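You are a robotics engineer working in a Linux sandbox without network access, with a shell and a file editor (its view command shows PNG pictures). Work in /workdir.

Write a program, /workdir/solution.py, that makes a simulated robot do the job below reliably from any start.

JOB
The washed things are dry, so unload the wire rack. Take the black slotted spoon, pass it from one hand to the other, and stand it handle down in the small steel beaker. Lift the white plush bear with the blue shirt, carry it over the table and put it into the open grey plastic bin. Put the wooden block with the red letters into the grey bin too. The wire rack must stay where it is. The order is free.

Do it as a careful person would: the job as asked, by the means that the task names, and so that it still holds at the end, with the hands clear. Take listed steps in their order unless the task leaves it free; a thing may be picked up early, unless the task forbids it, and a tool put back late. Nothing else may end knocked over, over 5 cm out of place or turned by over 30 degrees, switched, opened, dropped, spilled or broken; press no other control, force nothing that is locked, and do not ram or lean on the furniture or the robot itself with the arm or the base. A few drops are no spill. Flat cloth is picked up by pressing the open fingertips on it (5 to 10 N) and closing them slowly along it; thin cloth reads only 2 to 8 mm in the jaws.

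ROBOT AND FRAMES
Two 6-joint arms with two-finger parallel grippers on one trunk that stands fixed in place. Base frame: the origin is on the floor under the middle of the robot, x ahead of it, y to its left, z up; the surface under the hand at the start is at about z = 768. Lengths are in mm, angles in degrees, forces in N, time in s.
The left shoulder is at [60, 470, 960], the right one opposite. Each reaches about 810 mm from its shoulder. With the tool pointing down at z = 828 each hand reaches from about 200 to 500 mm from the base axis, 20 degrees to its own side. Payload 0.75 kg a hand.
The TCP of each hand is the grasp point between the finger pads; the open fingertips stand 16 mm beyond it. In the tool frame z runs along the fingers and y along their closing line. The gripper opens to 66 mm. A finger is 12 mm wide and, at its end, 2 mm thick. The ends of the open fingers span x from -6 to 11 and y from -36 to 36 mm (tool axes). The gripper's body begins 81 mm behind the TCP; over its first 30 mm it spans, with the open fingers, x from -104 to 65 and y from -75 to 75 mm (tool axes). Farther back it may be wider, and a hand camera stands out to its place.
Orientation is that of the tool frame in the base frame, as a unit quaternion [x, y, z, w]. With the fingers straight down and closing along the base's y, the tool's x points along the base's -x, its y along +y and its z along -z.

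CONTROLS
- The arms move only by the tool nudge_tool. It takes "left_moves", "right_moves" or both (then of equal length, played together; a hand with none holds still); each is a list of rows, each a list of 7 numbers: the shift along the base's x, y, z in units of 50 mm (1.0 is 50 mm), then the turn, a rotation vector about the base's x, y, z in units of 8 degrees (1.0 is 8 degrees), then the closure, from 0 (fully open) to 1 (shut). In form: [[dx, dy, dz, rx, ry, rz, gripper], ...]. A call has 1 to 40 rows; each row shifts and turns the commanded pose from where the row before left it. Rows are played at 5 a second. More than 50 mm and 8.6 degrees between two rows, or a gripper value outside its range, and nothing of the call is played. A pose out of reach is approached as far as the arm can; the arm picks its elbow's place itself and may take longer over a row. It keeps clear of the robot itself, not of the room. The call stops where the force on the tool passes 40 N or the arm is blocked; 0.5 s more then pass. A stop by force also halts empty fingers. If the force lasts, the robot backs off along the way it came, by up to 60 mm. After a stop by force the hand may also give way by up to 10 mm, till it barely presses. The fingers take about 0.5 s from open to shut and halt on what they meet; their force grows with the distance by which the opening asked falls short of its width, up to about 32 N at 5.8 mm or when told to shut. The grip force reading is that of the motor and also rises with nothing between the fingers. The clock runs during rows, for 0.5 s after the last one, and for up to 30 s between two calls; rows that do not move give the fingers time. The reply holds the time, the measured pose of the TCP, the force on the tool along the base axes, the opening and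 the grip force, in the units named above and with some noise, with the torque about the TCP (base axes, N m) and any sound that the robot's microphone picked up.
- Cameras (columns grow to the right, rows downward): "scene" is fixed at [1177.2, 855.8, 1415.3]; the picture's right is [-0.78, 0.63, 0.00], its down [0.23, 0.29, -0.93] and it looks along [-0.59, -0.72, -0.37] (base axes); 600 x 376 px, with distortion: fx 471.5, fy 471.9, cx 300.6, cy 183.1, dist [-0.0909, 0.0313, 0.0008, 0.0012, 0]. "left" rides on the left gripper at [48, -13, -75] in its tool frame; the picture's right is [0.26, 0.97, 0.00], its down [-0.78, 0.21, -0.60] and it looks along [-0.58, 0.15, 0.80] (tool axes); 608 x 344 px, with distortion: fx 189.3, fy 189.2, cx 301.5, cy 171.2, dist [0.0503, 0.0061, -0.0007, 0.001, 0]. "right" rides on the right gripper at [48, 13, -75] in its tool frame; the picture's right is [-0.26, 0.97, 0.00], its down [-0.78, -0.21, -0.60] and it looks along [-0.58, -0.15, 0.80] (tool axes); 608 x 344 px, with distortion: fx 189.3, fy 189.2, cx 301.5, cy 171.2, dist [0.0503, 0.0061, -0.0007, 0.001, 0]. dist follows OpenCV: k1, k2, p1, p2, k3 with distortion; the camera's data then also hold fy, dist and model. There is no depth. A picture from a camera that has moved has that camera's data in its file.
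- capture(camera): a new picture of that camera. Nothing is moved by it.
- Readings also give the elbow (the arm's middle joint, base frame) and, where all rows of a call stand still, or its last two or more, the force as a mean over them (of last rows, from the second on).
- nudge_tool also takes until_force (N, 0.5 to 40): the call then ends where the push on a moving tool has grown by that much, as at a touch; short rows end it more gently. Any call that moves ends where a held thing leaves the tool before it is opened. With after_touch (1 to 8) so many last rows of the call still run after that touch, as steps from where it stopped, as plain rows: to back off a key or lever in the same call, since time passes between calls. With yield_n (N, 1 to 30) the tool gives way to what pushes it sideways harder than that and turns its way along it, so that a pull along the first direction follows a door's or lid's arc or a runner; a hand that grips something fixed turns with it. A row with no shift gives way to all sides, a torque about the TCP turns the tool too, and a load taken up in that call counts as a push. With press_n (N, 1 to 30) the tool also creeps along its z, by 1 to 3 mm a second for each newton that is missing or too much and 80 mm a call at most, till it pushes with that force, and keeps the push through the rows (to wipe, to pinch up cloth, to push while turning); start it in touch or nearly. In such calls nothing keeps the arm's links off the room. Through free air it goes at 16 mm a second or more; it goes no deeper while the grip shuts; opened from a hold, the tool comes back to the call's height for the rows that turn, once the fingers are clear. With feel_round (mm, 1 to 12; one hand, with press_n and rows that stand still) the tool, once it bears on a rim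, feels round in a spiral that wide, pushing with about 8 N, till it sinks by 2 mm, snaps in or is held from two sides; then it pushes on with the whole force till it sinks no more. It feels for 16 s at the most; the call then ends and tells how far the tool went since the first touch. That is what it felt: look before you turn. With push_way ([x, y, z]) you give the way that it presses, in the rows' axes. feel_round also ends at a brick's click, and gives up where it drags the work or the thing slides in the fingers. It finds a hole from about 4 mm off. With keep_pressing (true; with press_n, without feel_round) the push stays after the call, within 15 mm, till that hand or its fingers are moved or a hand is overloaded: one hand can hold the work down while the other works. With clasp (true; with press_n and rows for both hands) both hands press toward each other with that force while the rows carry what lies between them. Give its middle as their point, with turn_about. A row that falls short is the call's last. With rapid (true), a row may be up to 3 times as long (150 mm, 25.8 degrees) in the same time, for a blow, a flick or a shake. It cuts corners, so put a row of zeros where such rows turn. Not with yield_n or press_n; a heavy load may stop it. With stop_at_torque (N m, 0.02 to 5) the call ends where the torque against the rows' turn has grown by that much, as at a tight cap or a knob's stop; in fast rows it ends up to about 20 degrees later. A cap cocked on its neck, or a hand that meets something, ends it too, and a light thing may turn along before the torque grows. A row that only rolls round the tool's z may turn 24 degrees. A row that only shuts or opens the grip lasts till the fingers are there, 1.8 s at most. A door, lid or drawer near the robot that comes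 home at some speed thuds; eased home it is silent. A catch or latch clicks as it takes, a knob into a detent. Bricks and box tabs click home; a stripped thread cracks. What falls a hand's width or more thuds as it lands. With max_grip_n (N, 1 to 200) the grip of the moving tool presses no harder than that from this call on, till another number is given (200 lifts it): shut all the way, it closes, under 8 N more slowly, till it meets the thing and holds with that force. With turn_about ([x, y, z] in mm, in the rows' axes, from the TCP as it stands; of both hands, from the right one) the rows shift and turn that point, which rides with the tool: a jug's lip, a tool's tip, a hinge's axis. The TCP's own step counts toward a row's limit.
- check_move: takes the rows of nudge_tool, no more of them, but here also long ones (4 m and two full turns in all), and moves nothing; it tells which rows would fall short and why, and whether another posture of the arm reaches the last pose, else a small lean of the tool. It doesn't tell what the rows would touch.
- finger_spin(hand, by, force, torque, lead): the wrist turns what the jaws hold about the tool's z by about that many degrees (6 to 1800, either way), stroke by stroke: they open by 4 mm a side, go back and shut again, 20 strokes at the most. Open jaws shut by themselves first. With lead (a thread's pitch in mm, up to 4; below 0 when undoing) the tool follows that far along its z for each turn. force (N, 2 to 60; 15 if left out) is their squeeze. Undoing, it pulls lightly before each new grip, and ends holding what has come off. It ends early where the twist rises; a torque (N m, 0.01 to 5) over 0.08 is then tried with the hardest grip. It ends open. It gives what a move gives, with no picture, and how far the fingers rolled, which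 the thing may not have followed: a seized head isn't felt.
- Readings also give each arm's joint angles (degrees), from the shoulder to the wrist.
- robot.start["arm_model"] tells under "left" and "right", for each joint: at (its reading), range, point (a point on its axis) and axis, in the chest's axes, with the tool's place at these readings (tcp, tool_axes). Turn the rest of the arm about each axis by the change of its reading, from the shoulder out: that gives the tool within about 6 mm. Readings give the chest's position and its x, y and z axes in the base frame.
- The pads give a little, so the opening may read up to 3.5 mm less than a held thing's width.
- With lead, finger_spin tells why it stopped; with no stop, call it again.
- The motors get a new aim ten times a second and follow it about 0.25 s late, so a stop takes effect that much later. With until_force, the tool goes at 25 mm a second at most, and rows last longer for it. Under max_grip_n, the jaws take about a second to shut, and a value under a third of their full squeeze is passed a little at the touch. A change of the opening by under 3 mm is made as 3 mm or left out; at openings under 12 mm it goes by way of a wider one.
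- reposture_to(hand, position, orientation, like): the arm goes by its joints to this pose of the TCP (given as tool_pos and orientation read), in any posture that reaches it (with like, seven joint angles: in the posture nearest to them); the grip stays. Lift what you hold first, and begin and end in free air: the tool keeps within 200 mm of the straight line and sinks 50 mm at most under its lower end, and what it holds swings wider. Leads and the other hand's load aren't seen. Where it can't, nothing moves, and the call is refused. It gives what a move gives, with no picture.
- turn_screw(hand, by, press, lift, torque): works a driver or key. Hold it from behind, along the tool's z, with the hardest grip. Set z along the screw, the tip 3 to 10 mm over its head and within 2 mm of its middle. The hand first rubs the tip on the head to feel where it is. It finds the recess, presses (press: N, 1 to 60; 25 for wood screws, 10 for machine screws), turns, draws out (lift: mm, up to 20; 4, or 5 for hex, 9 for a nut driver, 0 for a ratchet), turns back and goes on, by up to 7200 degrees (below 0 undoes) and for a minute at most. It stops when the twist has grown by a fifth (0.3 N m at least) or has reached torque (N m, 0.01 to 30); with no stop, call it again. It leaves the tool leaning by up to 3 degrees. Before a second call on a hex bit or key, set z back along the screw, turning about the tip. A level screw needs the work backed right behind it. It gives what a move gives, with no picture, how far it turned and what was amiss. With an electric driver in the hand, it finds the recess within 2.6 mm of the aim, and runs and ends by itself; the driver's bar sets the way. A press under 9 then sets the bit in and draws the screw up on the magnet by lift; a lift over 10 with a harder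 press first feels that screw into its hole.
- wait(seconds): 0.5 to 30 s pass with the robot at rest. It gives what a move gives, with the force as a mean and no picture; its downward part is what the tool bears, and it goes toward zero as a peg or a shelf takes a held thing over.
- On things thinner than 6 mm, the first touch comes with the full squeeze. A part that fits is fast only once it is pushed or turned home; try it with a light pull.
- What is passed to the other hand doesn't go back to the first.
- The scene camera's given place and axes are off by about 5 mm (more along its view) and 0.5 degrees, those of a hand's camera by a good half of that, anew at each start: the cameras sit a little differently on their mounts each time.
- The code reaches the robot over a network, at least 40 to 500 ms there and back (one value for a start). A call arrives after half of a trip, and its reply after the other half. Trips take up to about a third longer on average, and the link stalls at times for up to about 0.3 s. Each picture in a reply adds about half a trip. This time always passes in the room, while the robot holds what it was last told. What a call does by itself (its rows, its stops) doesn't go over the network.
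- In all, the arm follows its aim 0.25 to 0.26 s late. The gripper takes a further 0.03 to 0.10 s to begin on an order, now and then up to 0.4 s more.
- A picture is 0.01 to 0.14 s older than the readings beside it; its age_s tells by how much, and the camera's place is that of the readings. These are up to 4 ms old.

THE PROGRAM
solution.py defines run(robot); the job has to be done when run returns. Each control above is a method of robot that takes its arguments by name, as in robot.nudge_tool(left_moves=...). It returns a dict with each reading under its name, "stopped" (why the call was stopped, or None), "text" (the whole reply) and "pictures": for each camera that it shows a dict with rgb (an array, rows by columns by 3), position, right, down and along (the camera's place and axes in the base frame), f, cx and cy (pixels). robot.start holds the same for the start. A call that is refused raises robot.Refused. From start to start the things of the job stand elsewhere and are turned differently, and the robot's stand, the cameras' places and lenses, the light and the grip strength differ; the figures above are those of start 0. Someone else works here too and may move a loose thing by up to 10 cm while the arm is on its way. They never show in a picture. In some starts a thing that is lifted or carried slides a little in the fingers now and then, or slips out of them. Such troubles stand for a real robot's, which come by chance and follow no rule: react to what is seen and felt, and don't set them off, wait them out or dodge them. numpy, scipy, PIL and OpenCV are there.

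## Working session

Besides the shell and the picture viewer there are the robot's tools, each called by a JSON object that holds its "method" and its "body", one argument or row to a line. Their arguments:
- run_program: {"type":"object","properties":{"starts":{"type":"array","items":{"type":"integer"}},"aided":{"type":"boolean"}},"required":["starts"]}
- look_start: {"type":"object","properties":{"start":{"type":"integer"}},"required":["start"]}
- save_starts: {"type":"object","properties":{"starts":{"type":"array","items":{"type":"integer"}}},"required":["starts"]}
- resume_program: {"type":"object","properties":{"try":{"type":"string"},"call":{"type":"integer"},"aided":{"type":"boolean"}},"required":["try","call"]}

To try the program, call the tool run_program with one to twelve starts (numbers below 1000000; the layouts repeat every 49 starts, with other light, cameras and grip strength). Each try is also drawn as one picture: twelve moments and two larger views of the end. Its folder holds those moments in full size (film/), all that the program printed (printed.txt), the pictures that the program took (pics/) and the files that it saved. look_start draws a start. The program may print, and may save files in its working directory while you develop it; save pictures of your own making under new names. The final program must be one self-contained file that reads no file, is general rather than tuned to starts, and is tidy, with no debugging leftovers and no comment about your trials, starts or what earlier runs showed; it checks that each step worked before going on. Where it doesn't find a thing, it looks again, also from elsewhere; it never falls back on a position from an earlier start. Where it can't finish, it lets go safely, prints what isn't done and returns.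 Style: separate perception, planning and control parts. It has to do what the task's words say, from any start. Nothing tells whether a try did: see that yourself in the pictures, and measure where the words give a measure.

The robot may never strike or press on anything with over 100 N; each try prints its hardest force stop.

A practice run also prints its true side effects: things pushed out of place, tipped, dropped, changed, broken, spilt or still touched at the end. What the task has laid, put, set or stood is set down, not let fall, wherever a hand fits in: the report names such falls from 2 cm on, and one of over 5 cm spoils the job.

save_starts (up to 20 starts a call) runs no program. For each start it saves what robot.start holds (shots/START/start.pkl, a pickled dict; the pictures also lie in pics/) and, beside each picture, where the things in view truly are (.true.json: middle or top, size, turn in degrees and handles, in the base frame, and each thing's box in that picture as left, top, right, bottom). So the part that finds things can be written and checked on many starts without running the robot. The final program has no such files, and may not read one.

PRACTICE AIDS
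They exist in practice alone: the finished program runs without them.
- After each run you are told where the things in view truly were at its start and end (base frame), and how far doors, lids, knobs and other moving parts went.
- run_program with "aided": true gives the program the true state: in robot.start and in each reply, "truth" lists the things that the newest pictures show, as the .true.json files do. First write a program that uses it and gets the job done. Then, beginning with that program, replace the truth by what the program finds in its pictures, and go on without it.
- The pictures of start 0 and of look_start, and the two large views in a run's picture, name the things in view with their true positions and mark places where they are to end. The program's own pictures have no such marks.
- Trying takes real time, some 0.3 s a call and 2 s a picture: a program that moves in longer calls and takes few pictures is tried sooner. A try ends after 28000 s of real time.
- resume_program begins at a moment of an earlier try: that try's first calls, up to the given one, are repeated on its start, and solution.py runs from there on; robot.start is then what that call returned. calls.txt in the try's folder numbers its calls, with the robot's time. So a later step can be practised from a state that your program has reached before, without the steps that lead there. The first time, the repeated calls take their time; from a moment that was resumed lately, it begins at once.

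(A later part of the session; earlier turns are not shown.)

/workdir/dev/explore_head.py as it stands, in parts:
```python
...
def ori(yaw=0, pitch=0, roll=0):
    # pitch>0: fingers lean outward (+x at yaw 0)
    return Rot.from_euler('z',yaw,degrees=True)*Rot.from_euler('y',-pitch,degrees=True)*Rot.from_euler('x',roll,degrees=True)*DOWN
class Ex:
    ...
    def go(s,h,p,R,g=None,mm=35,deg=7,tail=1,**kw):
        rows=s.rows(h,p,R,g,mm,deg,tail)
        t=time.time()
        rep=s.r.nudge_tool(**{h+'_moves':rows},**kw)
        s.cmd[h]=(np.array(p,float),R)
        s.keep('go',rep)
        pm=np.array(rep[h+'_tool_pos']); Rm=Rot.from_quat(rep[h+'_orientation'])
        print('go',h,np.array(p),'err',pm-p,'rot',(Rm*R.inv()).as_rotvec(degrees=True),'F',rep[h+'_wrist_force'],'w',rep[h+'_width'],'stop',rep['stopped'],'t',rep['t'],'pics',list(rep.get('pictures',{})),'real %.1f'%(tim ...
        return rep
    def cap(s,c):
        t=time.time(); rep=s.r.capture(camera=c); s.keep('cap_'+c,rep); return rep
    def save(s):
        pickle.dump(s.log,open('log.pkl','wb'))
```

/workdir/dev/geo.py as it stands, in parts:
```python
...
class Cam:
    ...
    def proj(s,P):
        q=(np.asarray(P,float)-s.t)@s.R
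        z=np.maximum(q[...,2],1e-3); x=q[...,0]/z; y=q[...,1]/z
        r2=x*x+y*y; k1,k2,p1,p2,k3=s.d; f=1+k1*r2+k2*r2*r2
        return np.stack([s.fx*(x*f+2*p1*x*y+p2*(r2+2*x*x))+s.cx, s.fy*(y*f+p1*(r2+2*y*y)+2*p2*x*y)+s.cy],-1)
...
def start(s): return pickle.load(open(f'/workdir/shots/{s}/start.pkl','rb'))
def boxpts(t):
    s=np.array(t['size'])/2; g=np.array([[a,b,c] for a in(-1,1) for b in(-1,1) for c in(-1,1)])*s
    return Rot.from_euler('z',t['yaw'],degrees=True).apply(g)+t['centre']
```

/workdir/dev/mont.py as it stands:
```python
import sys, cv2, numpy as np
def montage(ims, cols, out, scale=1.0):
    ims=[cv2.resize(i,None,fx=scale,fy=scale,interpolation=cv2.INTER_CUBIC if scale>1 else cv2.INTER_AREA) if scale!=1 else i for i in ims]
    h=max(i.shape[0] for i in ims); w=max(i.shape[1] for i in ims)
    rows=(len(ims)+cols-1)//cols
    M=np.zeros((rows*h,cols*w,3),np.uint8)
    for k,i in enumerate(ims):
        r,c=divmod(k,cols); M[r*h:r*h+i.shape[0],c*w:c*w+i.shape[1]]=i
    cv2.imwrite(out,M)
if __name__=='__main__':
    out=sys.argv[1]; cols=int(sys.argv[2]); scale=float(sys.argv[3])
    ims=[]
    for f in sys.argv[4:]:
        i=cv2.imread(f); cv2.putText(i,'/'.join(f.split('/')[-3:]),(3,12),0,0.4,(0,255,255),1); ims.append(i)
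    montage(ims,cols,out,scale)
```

```bash
cd /workdir; cat > dev/kin.py <<'E'
import numpy as np
from scipy.spatial.transform import Rotation as Rot
class Kin:
    def __init__(s,start,h):
        m=start['arm_model'][h]; C=np.array(start['chest position']); s.h=h
        s.q0=np.array(m['at']); s.pt=np.array(m['point'])+C; s.ax=np.array(m['axis'])
        s.tcp=np.array(m['tcp'])+C; s.R0=Rot.from_matrix(np.array(m['tool_axes']).T)
        s.rng=np.array(m['range']); s.S=s.pt[1]
        s.L1=np.linalg.norm(s.pt[3]-s.pt[1]); s.L2=np.linalg.norm(s.pt[5]-s.pt[3]); s.L3=np.linalg.norm(s.tcp-s.pt[5])
    def fk(s,q):
        p=s.tcp.copy(); R=s.R0
        for j in range(6,-1,-1):
            if j==2: continue
            r=Rot.from_rotvec(s.ax[j]/np.linalg.norm(s.ax[j])*(q[j]-s.q0[j]),degrees=True)
            p=r.apply(p-s.pt[j])+s.pt[j]; R=r*R
        return p,R
    def ik(s,p,R):
        M=R.as_matrix(); z=M[:,2]; d=np.array(p)-s.L3*z-s.S; D=np.linalg.norm(d)
        if D>s.L1+s.L2: return None,D
        az=np.arctan2(d[1],d[0]); el=np.arcsin(d[2]/D)
        e1=el+np.arccos((s.L1**2+D*D-s.L2**2)/(2*s.L1*D)); e2=el-np.arccos((s.L2**2+D*D-s.L1**2)/(2*s.L2*D))
        F=(Rot.from_euler('z',az)*Rot.from_euler('y',-e2)).as_matrix()
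        zl=F.T@z; pitch=np.arccos(np.clip(zl[0],-1,1)); roll=np.arctan2(zl[1],-zl[2])
        G=F@(Rot.from_euler('x',roll)*Rot.from_euler('y',pitch)).as_matrix()
        yl=G.T@M[:,1]; spin=np.arctan2(yl[2],yl[1])
        sg=-1 if s.h=='left' else 1
        return np.degrees([sg*az,np.pi/2-e1-np.radians(11.3),0,e1-e2+np.radians(11.3),sg*roll,pitch,sg*spin]),D
E
python3 - <<'E'
import sys; sys.path.insert(0,'/workdir/dev')
from geo import *; from kin import *
L=pickle.load(open('/workdir/runs/004_start0/log.pkl','rb'))
for h in ['left','right']:
  k=Kin(L[0][1],h); print(k.L1,k.L2,k.L3)
  for tag,r in L[:2] if h=='left' else L:
    if tag in('go','start'):
        p=np.array(r[h+'_tool_pos']);R=Rot.from_quat(r[h+'_orientation']);q=np.array(r[h+'_joint angles'])
        pf,Rf=k.fk(q); print(q,*k.ik(p,R),pf-p,(Rf*R.inv()).as_rotvec(degrees=True))
E
```

```text
305.81527103792575 300.00468329677796 199.7193280581527
[54.  26.9  0.  57.8  0.  96.1 53.9] [53.99 26.81  0.   57.86 -0.13 96.09 53.98] 556.5081220326392 [-0.41 -0.25 -0.23] [-0.03  0.08 -0.05]
[39.  -1.4  0.  93.9  0.2 88.3 39.2] [38.94 -1.53  0.   93.94  0.17 88.35 39.28] 455.02260913803883 [-0.15 -0.45 -0.57] [ 0.01  0.02 -0.09]
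305.8468407553034 299.9566301984339 199.70846251473677
[38.6 -0.9  0.  86.9 -0.1 94.6 38.5] [38.67 -1.    0.   86.94 -0.14 94.62 38.54] 478.5774464768256 [ 0.33 -0.12 -0.43] [-0.    0.02 -0.06]
[38.6 -0.9  0.  86.9  0.  94.6 38.5] [38.58 -0.96  0.   86.87  0.02 94.67 38.58] 478.79545689867734 [ 0.01  0.05 -0.53] [-0.04 -0.03  0.06]
[47.8 24.6  0.  57.6  0.1 98.  47.9] [47.82 24.64  0.   57.46  0.09 98.15 47.95] 557.3290896128644 [ 0.08 -0.23 -0.29] [ 0.02 -0.06 -0.01]
[ 42.3  43.    0.   25.3   0.1 111.7  42.4] [ 42.41  43.09   0.    25.03   0.   111.88  42.52] 601.4606276703892 [ 0.48 -0.52 -0.29] [0.06 0.02 0.01]
[ 41.6  47.2   0.   18.7   0.5 114.8  42. ] [ 41.63  47.59   0.    17.77   0.5  115.31  42.07] 604.8373423657112 [ 0.16 -0.28 -0.56] [-0.02 -0.02 -0.  ]
[49.9 22.6  0.  64.9 -6.5 88.3 49.5] [49.94 22.59  0.   64.91 -6.53 88.32 49.55] 540.7194341118079 [ 0.19 -0.27  0.11] [ 0.02 -0.03 -0.03]
[57.2 14.   0.  84.9 -7.5 77.9 58.2] [57.18 13.86  0.   84.96 -7.52 77.85 58.21] 484.90970763034085 [-0.13  0.03 -0.62] [-0.1   0.04 -0.02]
[64.6  8.5  0.  92.  -8.2 77.1 65.9] [64.61  8.42  0.   92.05 -8.15 77.11 65.92] 461.5129735037517 [ 0.34 -0.05 -0.18] [-0.04 -0.08 -0.02]
[ 74.    4.7   0.  101.2 -29.8  69.5  82.9] [ 74.06   4.62   0.   101.19 -29.76  69.51  82.94] 428.79958321344475 [ 0.5  -0.42 -0.43] [-0.09 -0.06 -0.04]
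[ 28.2 -12.4   0.  118.9  20.1  50.6 -41.6] [ 28.25 -12.54   0.   118.99  20.06  50.52 -41.55] 357.4224393070123 [ 0.08 -0.05 -0.38] [ 0.01  0.11 -0.03]
```

```bash
cd /workdir; cat >> dev/explore_head.py <<'E'
import sys; sys.path.insert(0,'/workdir/dev')
from kin import Kin
def lookpose(T,D,R,h):
    c=np.array([48,13 if h=='right' else -13,-75.]); a=np.radians(16)
    ray=np.array([-np.sin(a),-0.07*np.sign(c[1]),np.cos(a)])
    return np.array(T)-R.apply(c+D*ray)
E
cat dev/explore_head.py > solution.py; cat >> solution.py <<'E'
def run(robot):
    e=Ex(robot)
    rk=[t for t in robot.start['truth'] if t['name']=='wire rack'][0]['centre']; rk=np.array([rk[0],rk[1],775.])
    K={h:Kin(robot.start,h) for h in('left','right')}
    e.cap('scene')
    park={'left':[330,330,1050],'right':[330,-400,1050]}
    for h in ('right','left'):
        o='left' if h=='right' else 'right'
        e.go(o,park[o],ori())
        sg=1 if h=='right' else -1
        V=[((0,0),400,0,0),((-60,0),300,0,0),((-120,20),250,0,0),((-120,20),250,0,20),((0,0),330,0,20),((60,0),300,0,20),((60,60*-sg),240,0,15),((60,0),300,45*sg,20),((0,0),330,45*sg,10),((-80,20),240,45*sg,10),((-80,20),260,90*sg,20),((0,0),330,90*sg,20),((0,0),330,90*sg,45),((60,0),300,75*sg,25),((0,0),350,30*sg,40),((-60,0),300,-45*sg,0)]
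        for (dx,dy),D,yaw,pit in V:
            R=ori(yaw,pit); p=lookpose(rk+[dx,dy,0],D,R,h)
            q,d=K[h].ik(p,R)
            if q is None or d>597 or p[2]<905: print('skip',dx,dy,D,yaw,pit,p,d); continue
            e.go(h,p,R); e.cap(h)
        e.go(h,park[h],ori())
    e.cap('scene')
    e.save()
E
```

```text
(no output)
```

{"method": "run_program", "body": {
  "starts": [1,9],
  "aided": true
}}

```text
start 1: the program ran to its end; ended at 52 s after 52 calls; force stops 0; side effects: none; picture: runs/005_start1/film.png
truly, at the start (base frame, mm): slotted spoon middle [291.0, -96.0, 779.0], turned -84.0 degrees; steel beaker top [497.0, 245.0, 771.0], turned -177.0 degrees; plush toy middle [476.0, -174.0, 802.0]; grey toy bin top [426.0, -551.0, 772.0], turned 142.0 degrees; letter block middle [482.0, -35.0, 785.0], turned -90.0 degrees; wire rack middle [422.0, -115.0, 823.0], turned -91.0 degrees; steel beaker middle [497.0, 245.0, 818.0], turned -177.0 degrees; grey toy bin middle [426.0, -551.0, 805.0], turned 142.0 degrees
truly, at the end (base frame, mm): slotted spoon middle [291.0, -96.0, 779.0], turned -84.0 degrees; steel beaker top [497.0, 245.0, 771.0], turned -177.0 degrees; plush toy middle [476.0, -174.0, 802.0]; grey toy bin top [426.0, -551.0, 772.0], turned 142.0 degrees; letter block middle [482.0, -35.0, 785.0], turned -90.0 degrees; steel beaker middle [497.0, 245.0, 818.0], turned -177.0 degrees; grey toy bin middle [426.0, -551.0, 805.0], turned 142.0 degrees; wire rack middle [422.0, -115.0, 823.0], turned -91.0 degrees
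.2  987.9] err [-4.5  0.1  0.2] rot [ 0.7  1.2 -0. ] F [-12.5, -4.3, -4.3] w 65.9 stop None t 22.0 pics [] real 1.9
go right [ 411.9 -316.7  915.9] err [ 0.2 -0.5  4.7] rot [0.3 0.3 0.2] F [1.3, 2.5, 4.9] w 65.9 stop None t 23.9 pics [] real 2.6
go right [ 442.8 -230.4  953.7] err [-2.3 -2.3 -0. ] rot [0.6 0.7 0.1] F [-12.6, -5.5, -3.1] w 65.9 stop None t 25.5 pics [] real 2.1
go right [ 238.6 -207.6  944.1] err [-0.4  0.6  0.1] rot [-0.2 -0.   0.4] F [6.9, 10.1, -1.2] w 65.9 stop None t 27.8 pics [] real 2.9
go right [343.1 -84.8 988.4] err [-3.  -1.5  0.4] rot [-0.8 -0.7  0.3] F [-11.3, -15.3, -5.2] w 65.9 stop None t 31.0 pics [] real 3.8
go right [ 330 -400 1050] err [ 2.1  2.  -0.1] rot [ 0.   0.2 -0.2] F [12.1, 3.7, 1.9] w 65.9 stop None t 33.8 pics [] real 3.4
go right [ 330 -400 1050] err [ 1.9  1.8 -0.2] rot [ 0.   0.3 -0.2] F [9.3, 3.5, 2.1] w 65.9 stop None t 34.8 pics [] real 1.2
skip 0 0 400 0 0 [ 359.7 -130.  1084.5] 745.0052808179532
skip -60 0 300 0 0 [ 327.3 -123.   988.4] 689.330862520299
skip -120 20 250 0 0 [281.1 -99.5 940.3] 636.9141990457211
skip -120 20 250 0 20 [225.8 -99.5 923.2] 597.1838289629003
skip 0 0 330 0 20 [ 298.8 -125.1  987.9] 655.5375826774293
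skip 60 0 300 0 20 [ 376.4 -123.   963.6] 670.7090468588146
skip 60 60 240 0 15 [424.2 -58.8 920.7] 633.1651208530595
go left [401.7 -46.  963.6] err [-0.5  4.1  3.2] rot [-0.5  1.  -0.2] F [-4.8, 10.9, 0.7] w 65.9 stop None t 38.0 pics [] real 4.2
skip 0 0 330 -45 10 [ 355.2  -62.5 1006.1] 624.7183412056709
go left [307.6 -65.9 925.2] err [-0.4  3.5  4.7] rot [-0.6  0.6 -0.1] F [-10.0, 25.5, -4.4] w 65.9 stop None t 39.4 pics [] real 1.7
go left [336.8 -12.9 931.3] err [ -2.4   2.8 -13.5] rot [ 1.9  2.5 -0.2] F [12.5, -19.2, -0.1] w 65.9 stop None t 41.6 pics [] real 3.0
go left [411.9   8.2 987.9] err [-2.9  2.9  4.6] rot [ 0.1  1.6 -0.4] F [-17.4, 18.6, -5.1] w 65.9 stop None t 43.1 pics [] real 2.3
go left [411.9  86.7 915.9] err [-3.5  2.2 -9.5] rot [ 1.   3.1 -1.1] F [14.5, -10.4, -5.0] w 65.9 stop None t 44.8 pics [] real 2.5
go left [442.8   0.4 953.7] err [-1.   3.5  4.6] rot [-0.4  1.3 -0.6] F [-15.2, 17.5, -4.7] w 65.9 stop None t 46.4 pics [] real 2.2
go left [238.6 -22.4 944.1] err [-0.5  1.4 -4.3] rot [ 0.5  0.5 -0.7] F [3.9, -11.0, -3.5] w 65.9 stop None t 48.7 pics [] real 3.4
skip -60 0 300 45 0 [ 343.1 -145.2  988.4] 714.6257661752504
go left [ 330  330 1050] err [-1.6  0.4  4. ] rot [-0.5  0.5  0. ] F [-1.2, -0.6, -6.3] w 65.9 stop None t 51.7 pics [] real 4.0

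start 9: the program ran to its end; ended at 59 s after 58 calls; force stops 0; side effects: none; picture: runs/005_start9/film.png
truly, at the start (base frame, mm): slotted spoon middle [291.0, -46.0, 779.0], turned -84.0 degrees; steel beaker top [453.0, 257.0, 771.0], turned 37.0 degrees; plush toy middle [476.0, -124.0, 802.0]; grey toy bin top [408.0, -437.0, 772.0], turned 55.0 degrees; letter block middle [482.0, 15.0, 785.0], turned -90.0 degrees; wire rack middle [422.0, -65.0, 823.0], turned -91.0 degrees; grey toy bin middle [408.0, -437.0, 805.0], turned 55.0 degrees; steel beaker middle [453.0, 257.0, 818.0], turned 37.0 degrees
truly, at the end (base frame, mm): slotted spoon middle [291.0, -46.0, 779.0], turned -84.0 degrees; steel beaker top [453.0, 257.0, 771.0], turned 37.0 degrees; plush toy middle [476.0, -124.0, 802.0]; grey toy bin top [408.0, -437.0, 772.0], turned 55.0 degrees; letter block middle [482.0, 15.0, 785.0], turned -90.0 degrees; grey toy bin middle [408.0, -437.0, 805.0], turned 55.0 degrees; steel beaker middle [453.0, 257.0, 818.0], turned 37.0 degrees; wire rack middle [422.0, -65.0, 823.0], turned -91.0 degrees
 0.2] rot [0.6 0.8 0.4] F [-14.1, -7.9, -2.7] w 65.9 stop None t 24.5 pics [] real 2.4
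go right [ 238.6 -157.6  944.1] err [-1.   0.1 -2.4] rot [-0.7  0.2  0.4] F [4.9, 11.7, -2.2] w 65.9 stop None t 26.8 pics [] real 2.9
go right [343.1 -34.8 988.4] err [-2.  -1.1 -0.3] rot [-1.1 -0.9  0.3] F [-14.5, -23.3, -8.5] w 65.9 stop None t 30.1 pics [] real 4.0
go right [ 330 -400 1050] err [ 3.   0.8 -0.1] rot [ 0.2  0.3 -0.1] F [12.8, 3.9, 2.9] w 65.9 stop None t 33.2 pics [] real 3.6
go right [ 330 -400 1050] err [ 2.8  0.6 -0.1] rot [ 0.2  0.5 -0.1] F [10.0, 3.9, 1.0] w 65.9 stop None t 34.2 pics [] real 1.1
skip 0 0 400 0 0 [ 359.7  -80.  1084.5] 705.3925666568313
skip -60 0 300 0 0 [327.3 -73.  988.4] 646.8697514820923
go left [281.1 -49.5 940.3] err [-0.2  3.1  1.6] rot [-0.2 -0.2  0. ] F [-12.7, 29.8, -6.8] w 65.9 stop None t 37.5 pics [] real 4.3
go left [225.8 -49.5 923.2] err [ -0.3   3.5 -15. ] rot [ 1.5  0.2 -0.3] F [4.2, -26.7, 0.0] w 65.9 stop None t 39.0 pics [] real 2.0
skip 0 0 330 0 20 [298.8 -75.1 987.9] 610.5618013550152
skip 60 0 300 0 20 [376.4 -73.  963.6] 626.9937413999548
go left [424.2  -8.8 920.7] err [-3.9  5.2  0.5] rot [-0.2  0.1 -0.1] F [-18.6, 26.6, -6.4] w 65.9 stop None t 41.1 pics [] real 2.7
go left [401.7   4.  963.6] err [ -1.    1.7 -17.2] rot [ 1.3  2.  -0.2] F [15.1, -22.4, 2.2] w 65.9 stop None t 43.4 pics [] real 3.1
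go left [ 355.2  -12.5 1006.1] err [-0.7  3.   0.1] rot [-0.2  0.9 -0.3] F [-15.1, 25.6, -9.9] w 65.9 stop None t 44.8 pics [] real 1.7
go left [307.6 -15.9 925.2] err [ -0.8   5.4 -16. ] rot [ 1.3  1.9 -0. ] F [12.3, -22.8, 0.0] w 65.9 stop None t 46.3 pics [] real 2.3
go left [336.8  37.1 931.3] err [ -1.3   2.7 -12.1] rot [ 1.3  2.4 -0.3] F [12.0, -15.9, -2.0] w 65.9 stop None t 48.6 pics [] real 3.0
go left [411.9  58.2 987.9] err [-2.5  3.1  1.8] rot [ 0.4  1.7 -0.2] F [-16.4, 14.1, -6.6] w 65.9 stop None t 50.1 pics [] real 1.9
go left [411.9 136.7 915.9] err [-2.7  1.9 -7.9] rot [ 0.7  2.7 -0.9] F [15.6, -8.6, -4.2] w 65.9 stop None t 51.8 pics [] real 2.3
go left [442.8  50.4 953.7] err [-0.9  5.6  0.7] rot [-0.1  1.7 -0.6] F [-15.1, 15.4, -3.7] w 65.9 stop None t 53.5 pics [] real 2.1
go left [238.6  27.6 944.1] err [ 1.   1.9 -4.3] rot [ 0.6  0.4 -0.8] F [4.7, -15.1, -2.1] w 65.9 stop None t 55.8 pics [] real 3.0
skip -60 0 300 45 0 [343.1 -95.2 988.4] 672.1154188908298
go left [ 330  330 1050] err [-4.8  1.   4.4] rot [-0.5  0.2  0.2] F [-10.1, 2.7, -8.7] w 65.9 stop None t 58.7 pics [] real 3.4
```

```bash
cd /workdir; ls runs/005_start1/pics/*.png | wc -l; python3 dev/mont.py view/a.png 3 1 $(ls runs/005_start1/pics/*right.png | tail -n +2 | head -15)
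```

```text
28
```

View /workdir/view/a.png

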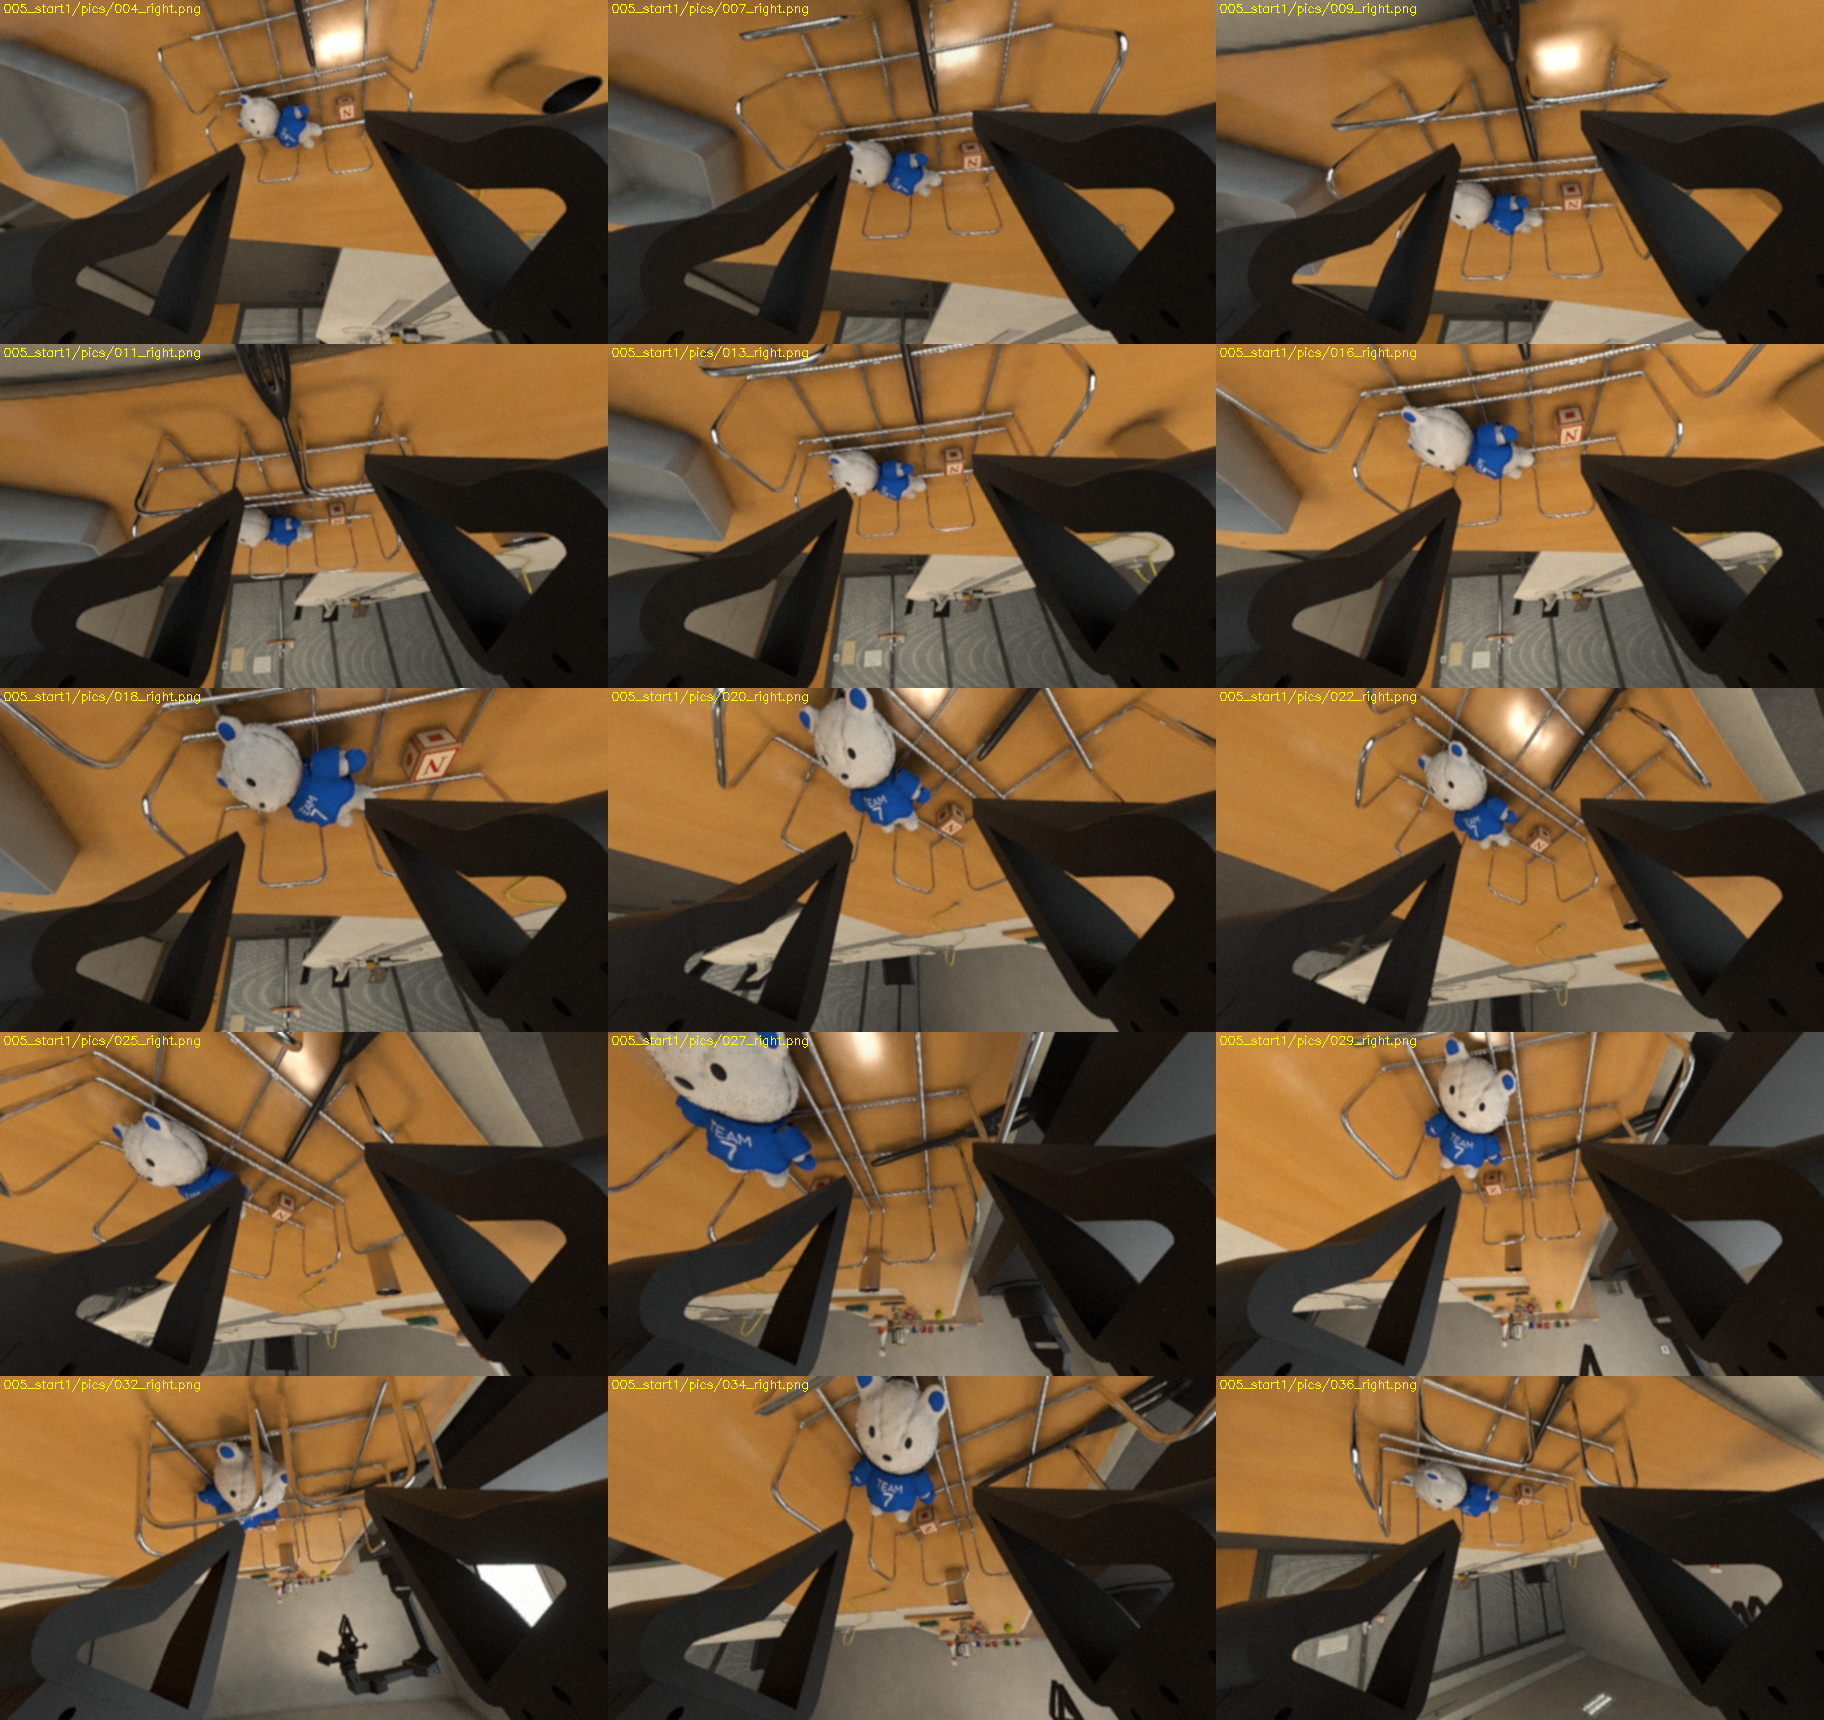

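```bash
cd /workdir; cat > dev/vote.py <<'E'
import sys; sys.path.insert(0,'/workdir/dev')
from geo import *
def wireness(rgb,k=9):
    lab=cv2.cvtColor(rgb,cv2.COLOR_RGB2LAB); m=cv2.medianBlur(lab,k).astype(np.float32); lab=lab.astype(np.float32)
    d=lab-m
    return np.sqrt((0.5*d[...,0])**2+d[...,1]**2+d[...,2]**2)
X=np.arange(-165,166,2.);Y=np.arange(-180,181,2.);Z=np.arange(760,892,2.)
G=np.stack(np.meshgrid(X,Y,Z,indexing='ij'),-1).reshape(-1,3); acc=np.zeros(len(G),np.float32); n=0
from scipy.ndimage import map_coordinates
for s in range(60):
    c=Cam(start(s)['pictures']['scene']); T={t['name']:t for t in json.load(open(f'/workdir/shots/{s}/pics/000_scene.true.json'))['things'] if 'box' in t}
    if 'letter block' not in T or 'wire rack' not in T: continue
    t=T['letter block']; uv=c.proj(boxpts(t)); off=(np.r_[uv.min(0),uv.max(0)]-t['box']).reshape(2,2).mean(0)+0.5
    if np.abs(off).max()>9: continue
    o=np.array(T['wire rack']['centre'])*[1,1,0]
    w=np.minimum(wireness(c.rgb,7),12)
    uv=c.proj(G+o)-off; acc+=map_coordinates(w,[uv[:,1],uv[:,0]],order=1); n+=1
A=(acc/n).reshape(len(X),len(Y),len(Z)); np.save('/workdir/dev/vote.npy',A); print(n)
def show(M): return cv2.resize(np.clip((M-2)*32,0,255).astype(np.uint8),None,fx=3,fy=3,interpolation=cv2.INTER_CUBIC)
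from mont import montage
ims=[]
for z in [770,774,778,782,786,790,800,820,850,866,872,876]:
    i=cv2.cvtColor(show(A[:,:,list(Z).index(z)]),8); cv2.putText(i,str(z),(5,20),0,0.7,(0,255,255),2); ims.append(i)
montage(ims,4,'/workdir/view/a.png',0.85)
E
python3 dev/vote.py
```

```text
59
```

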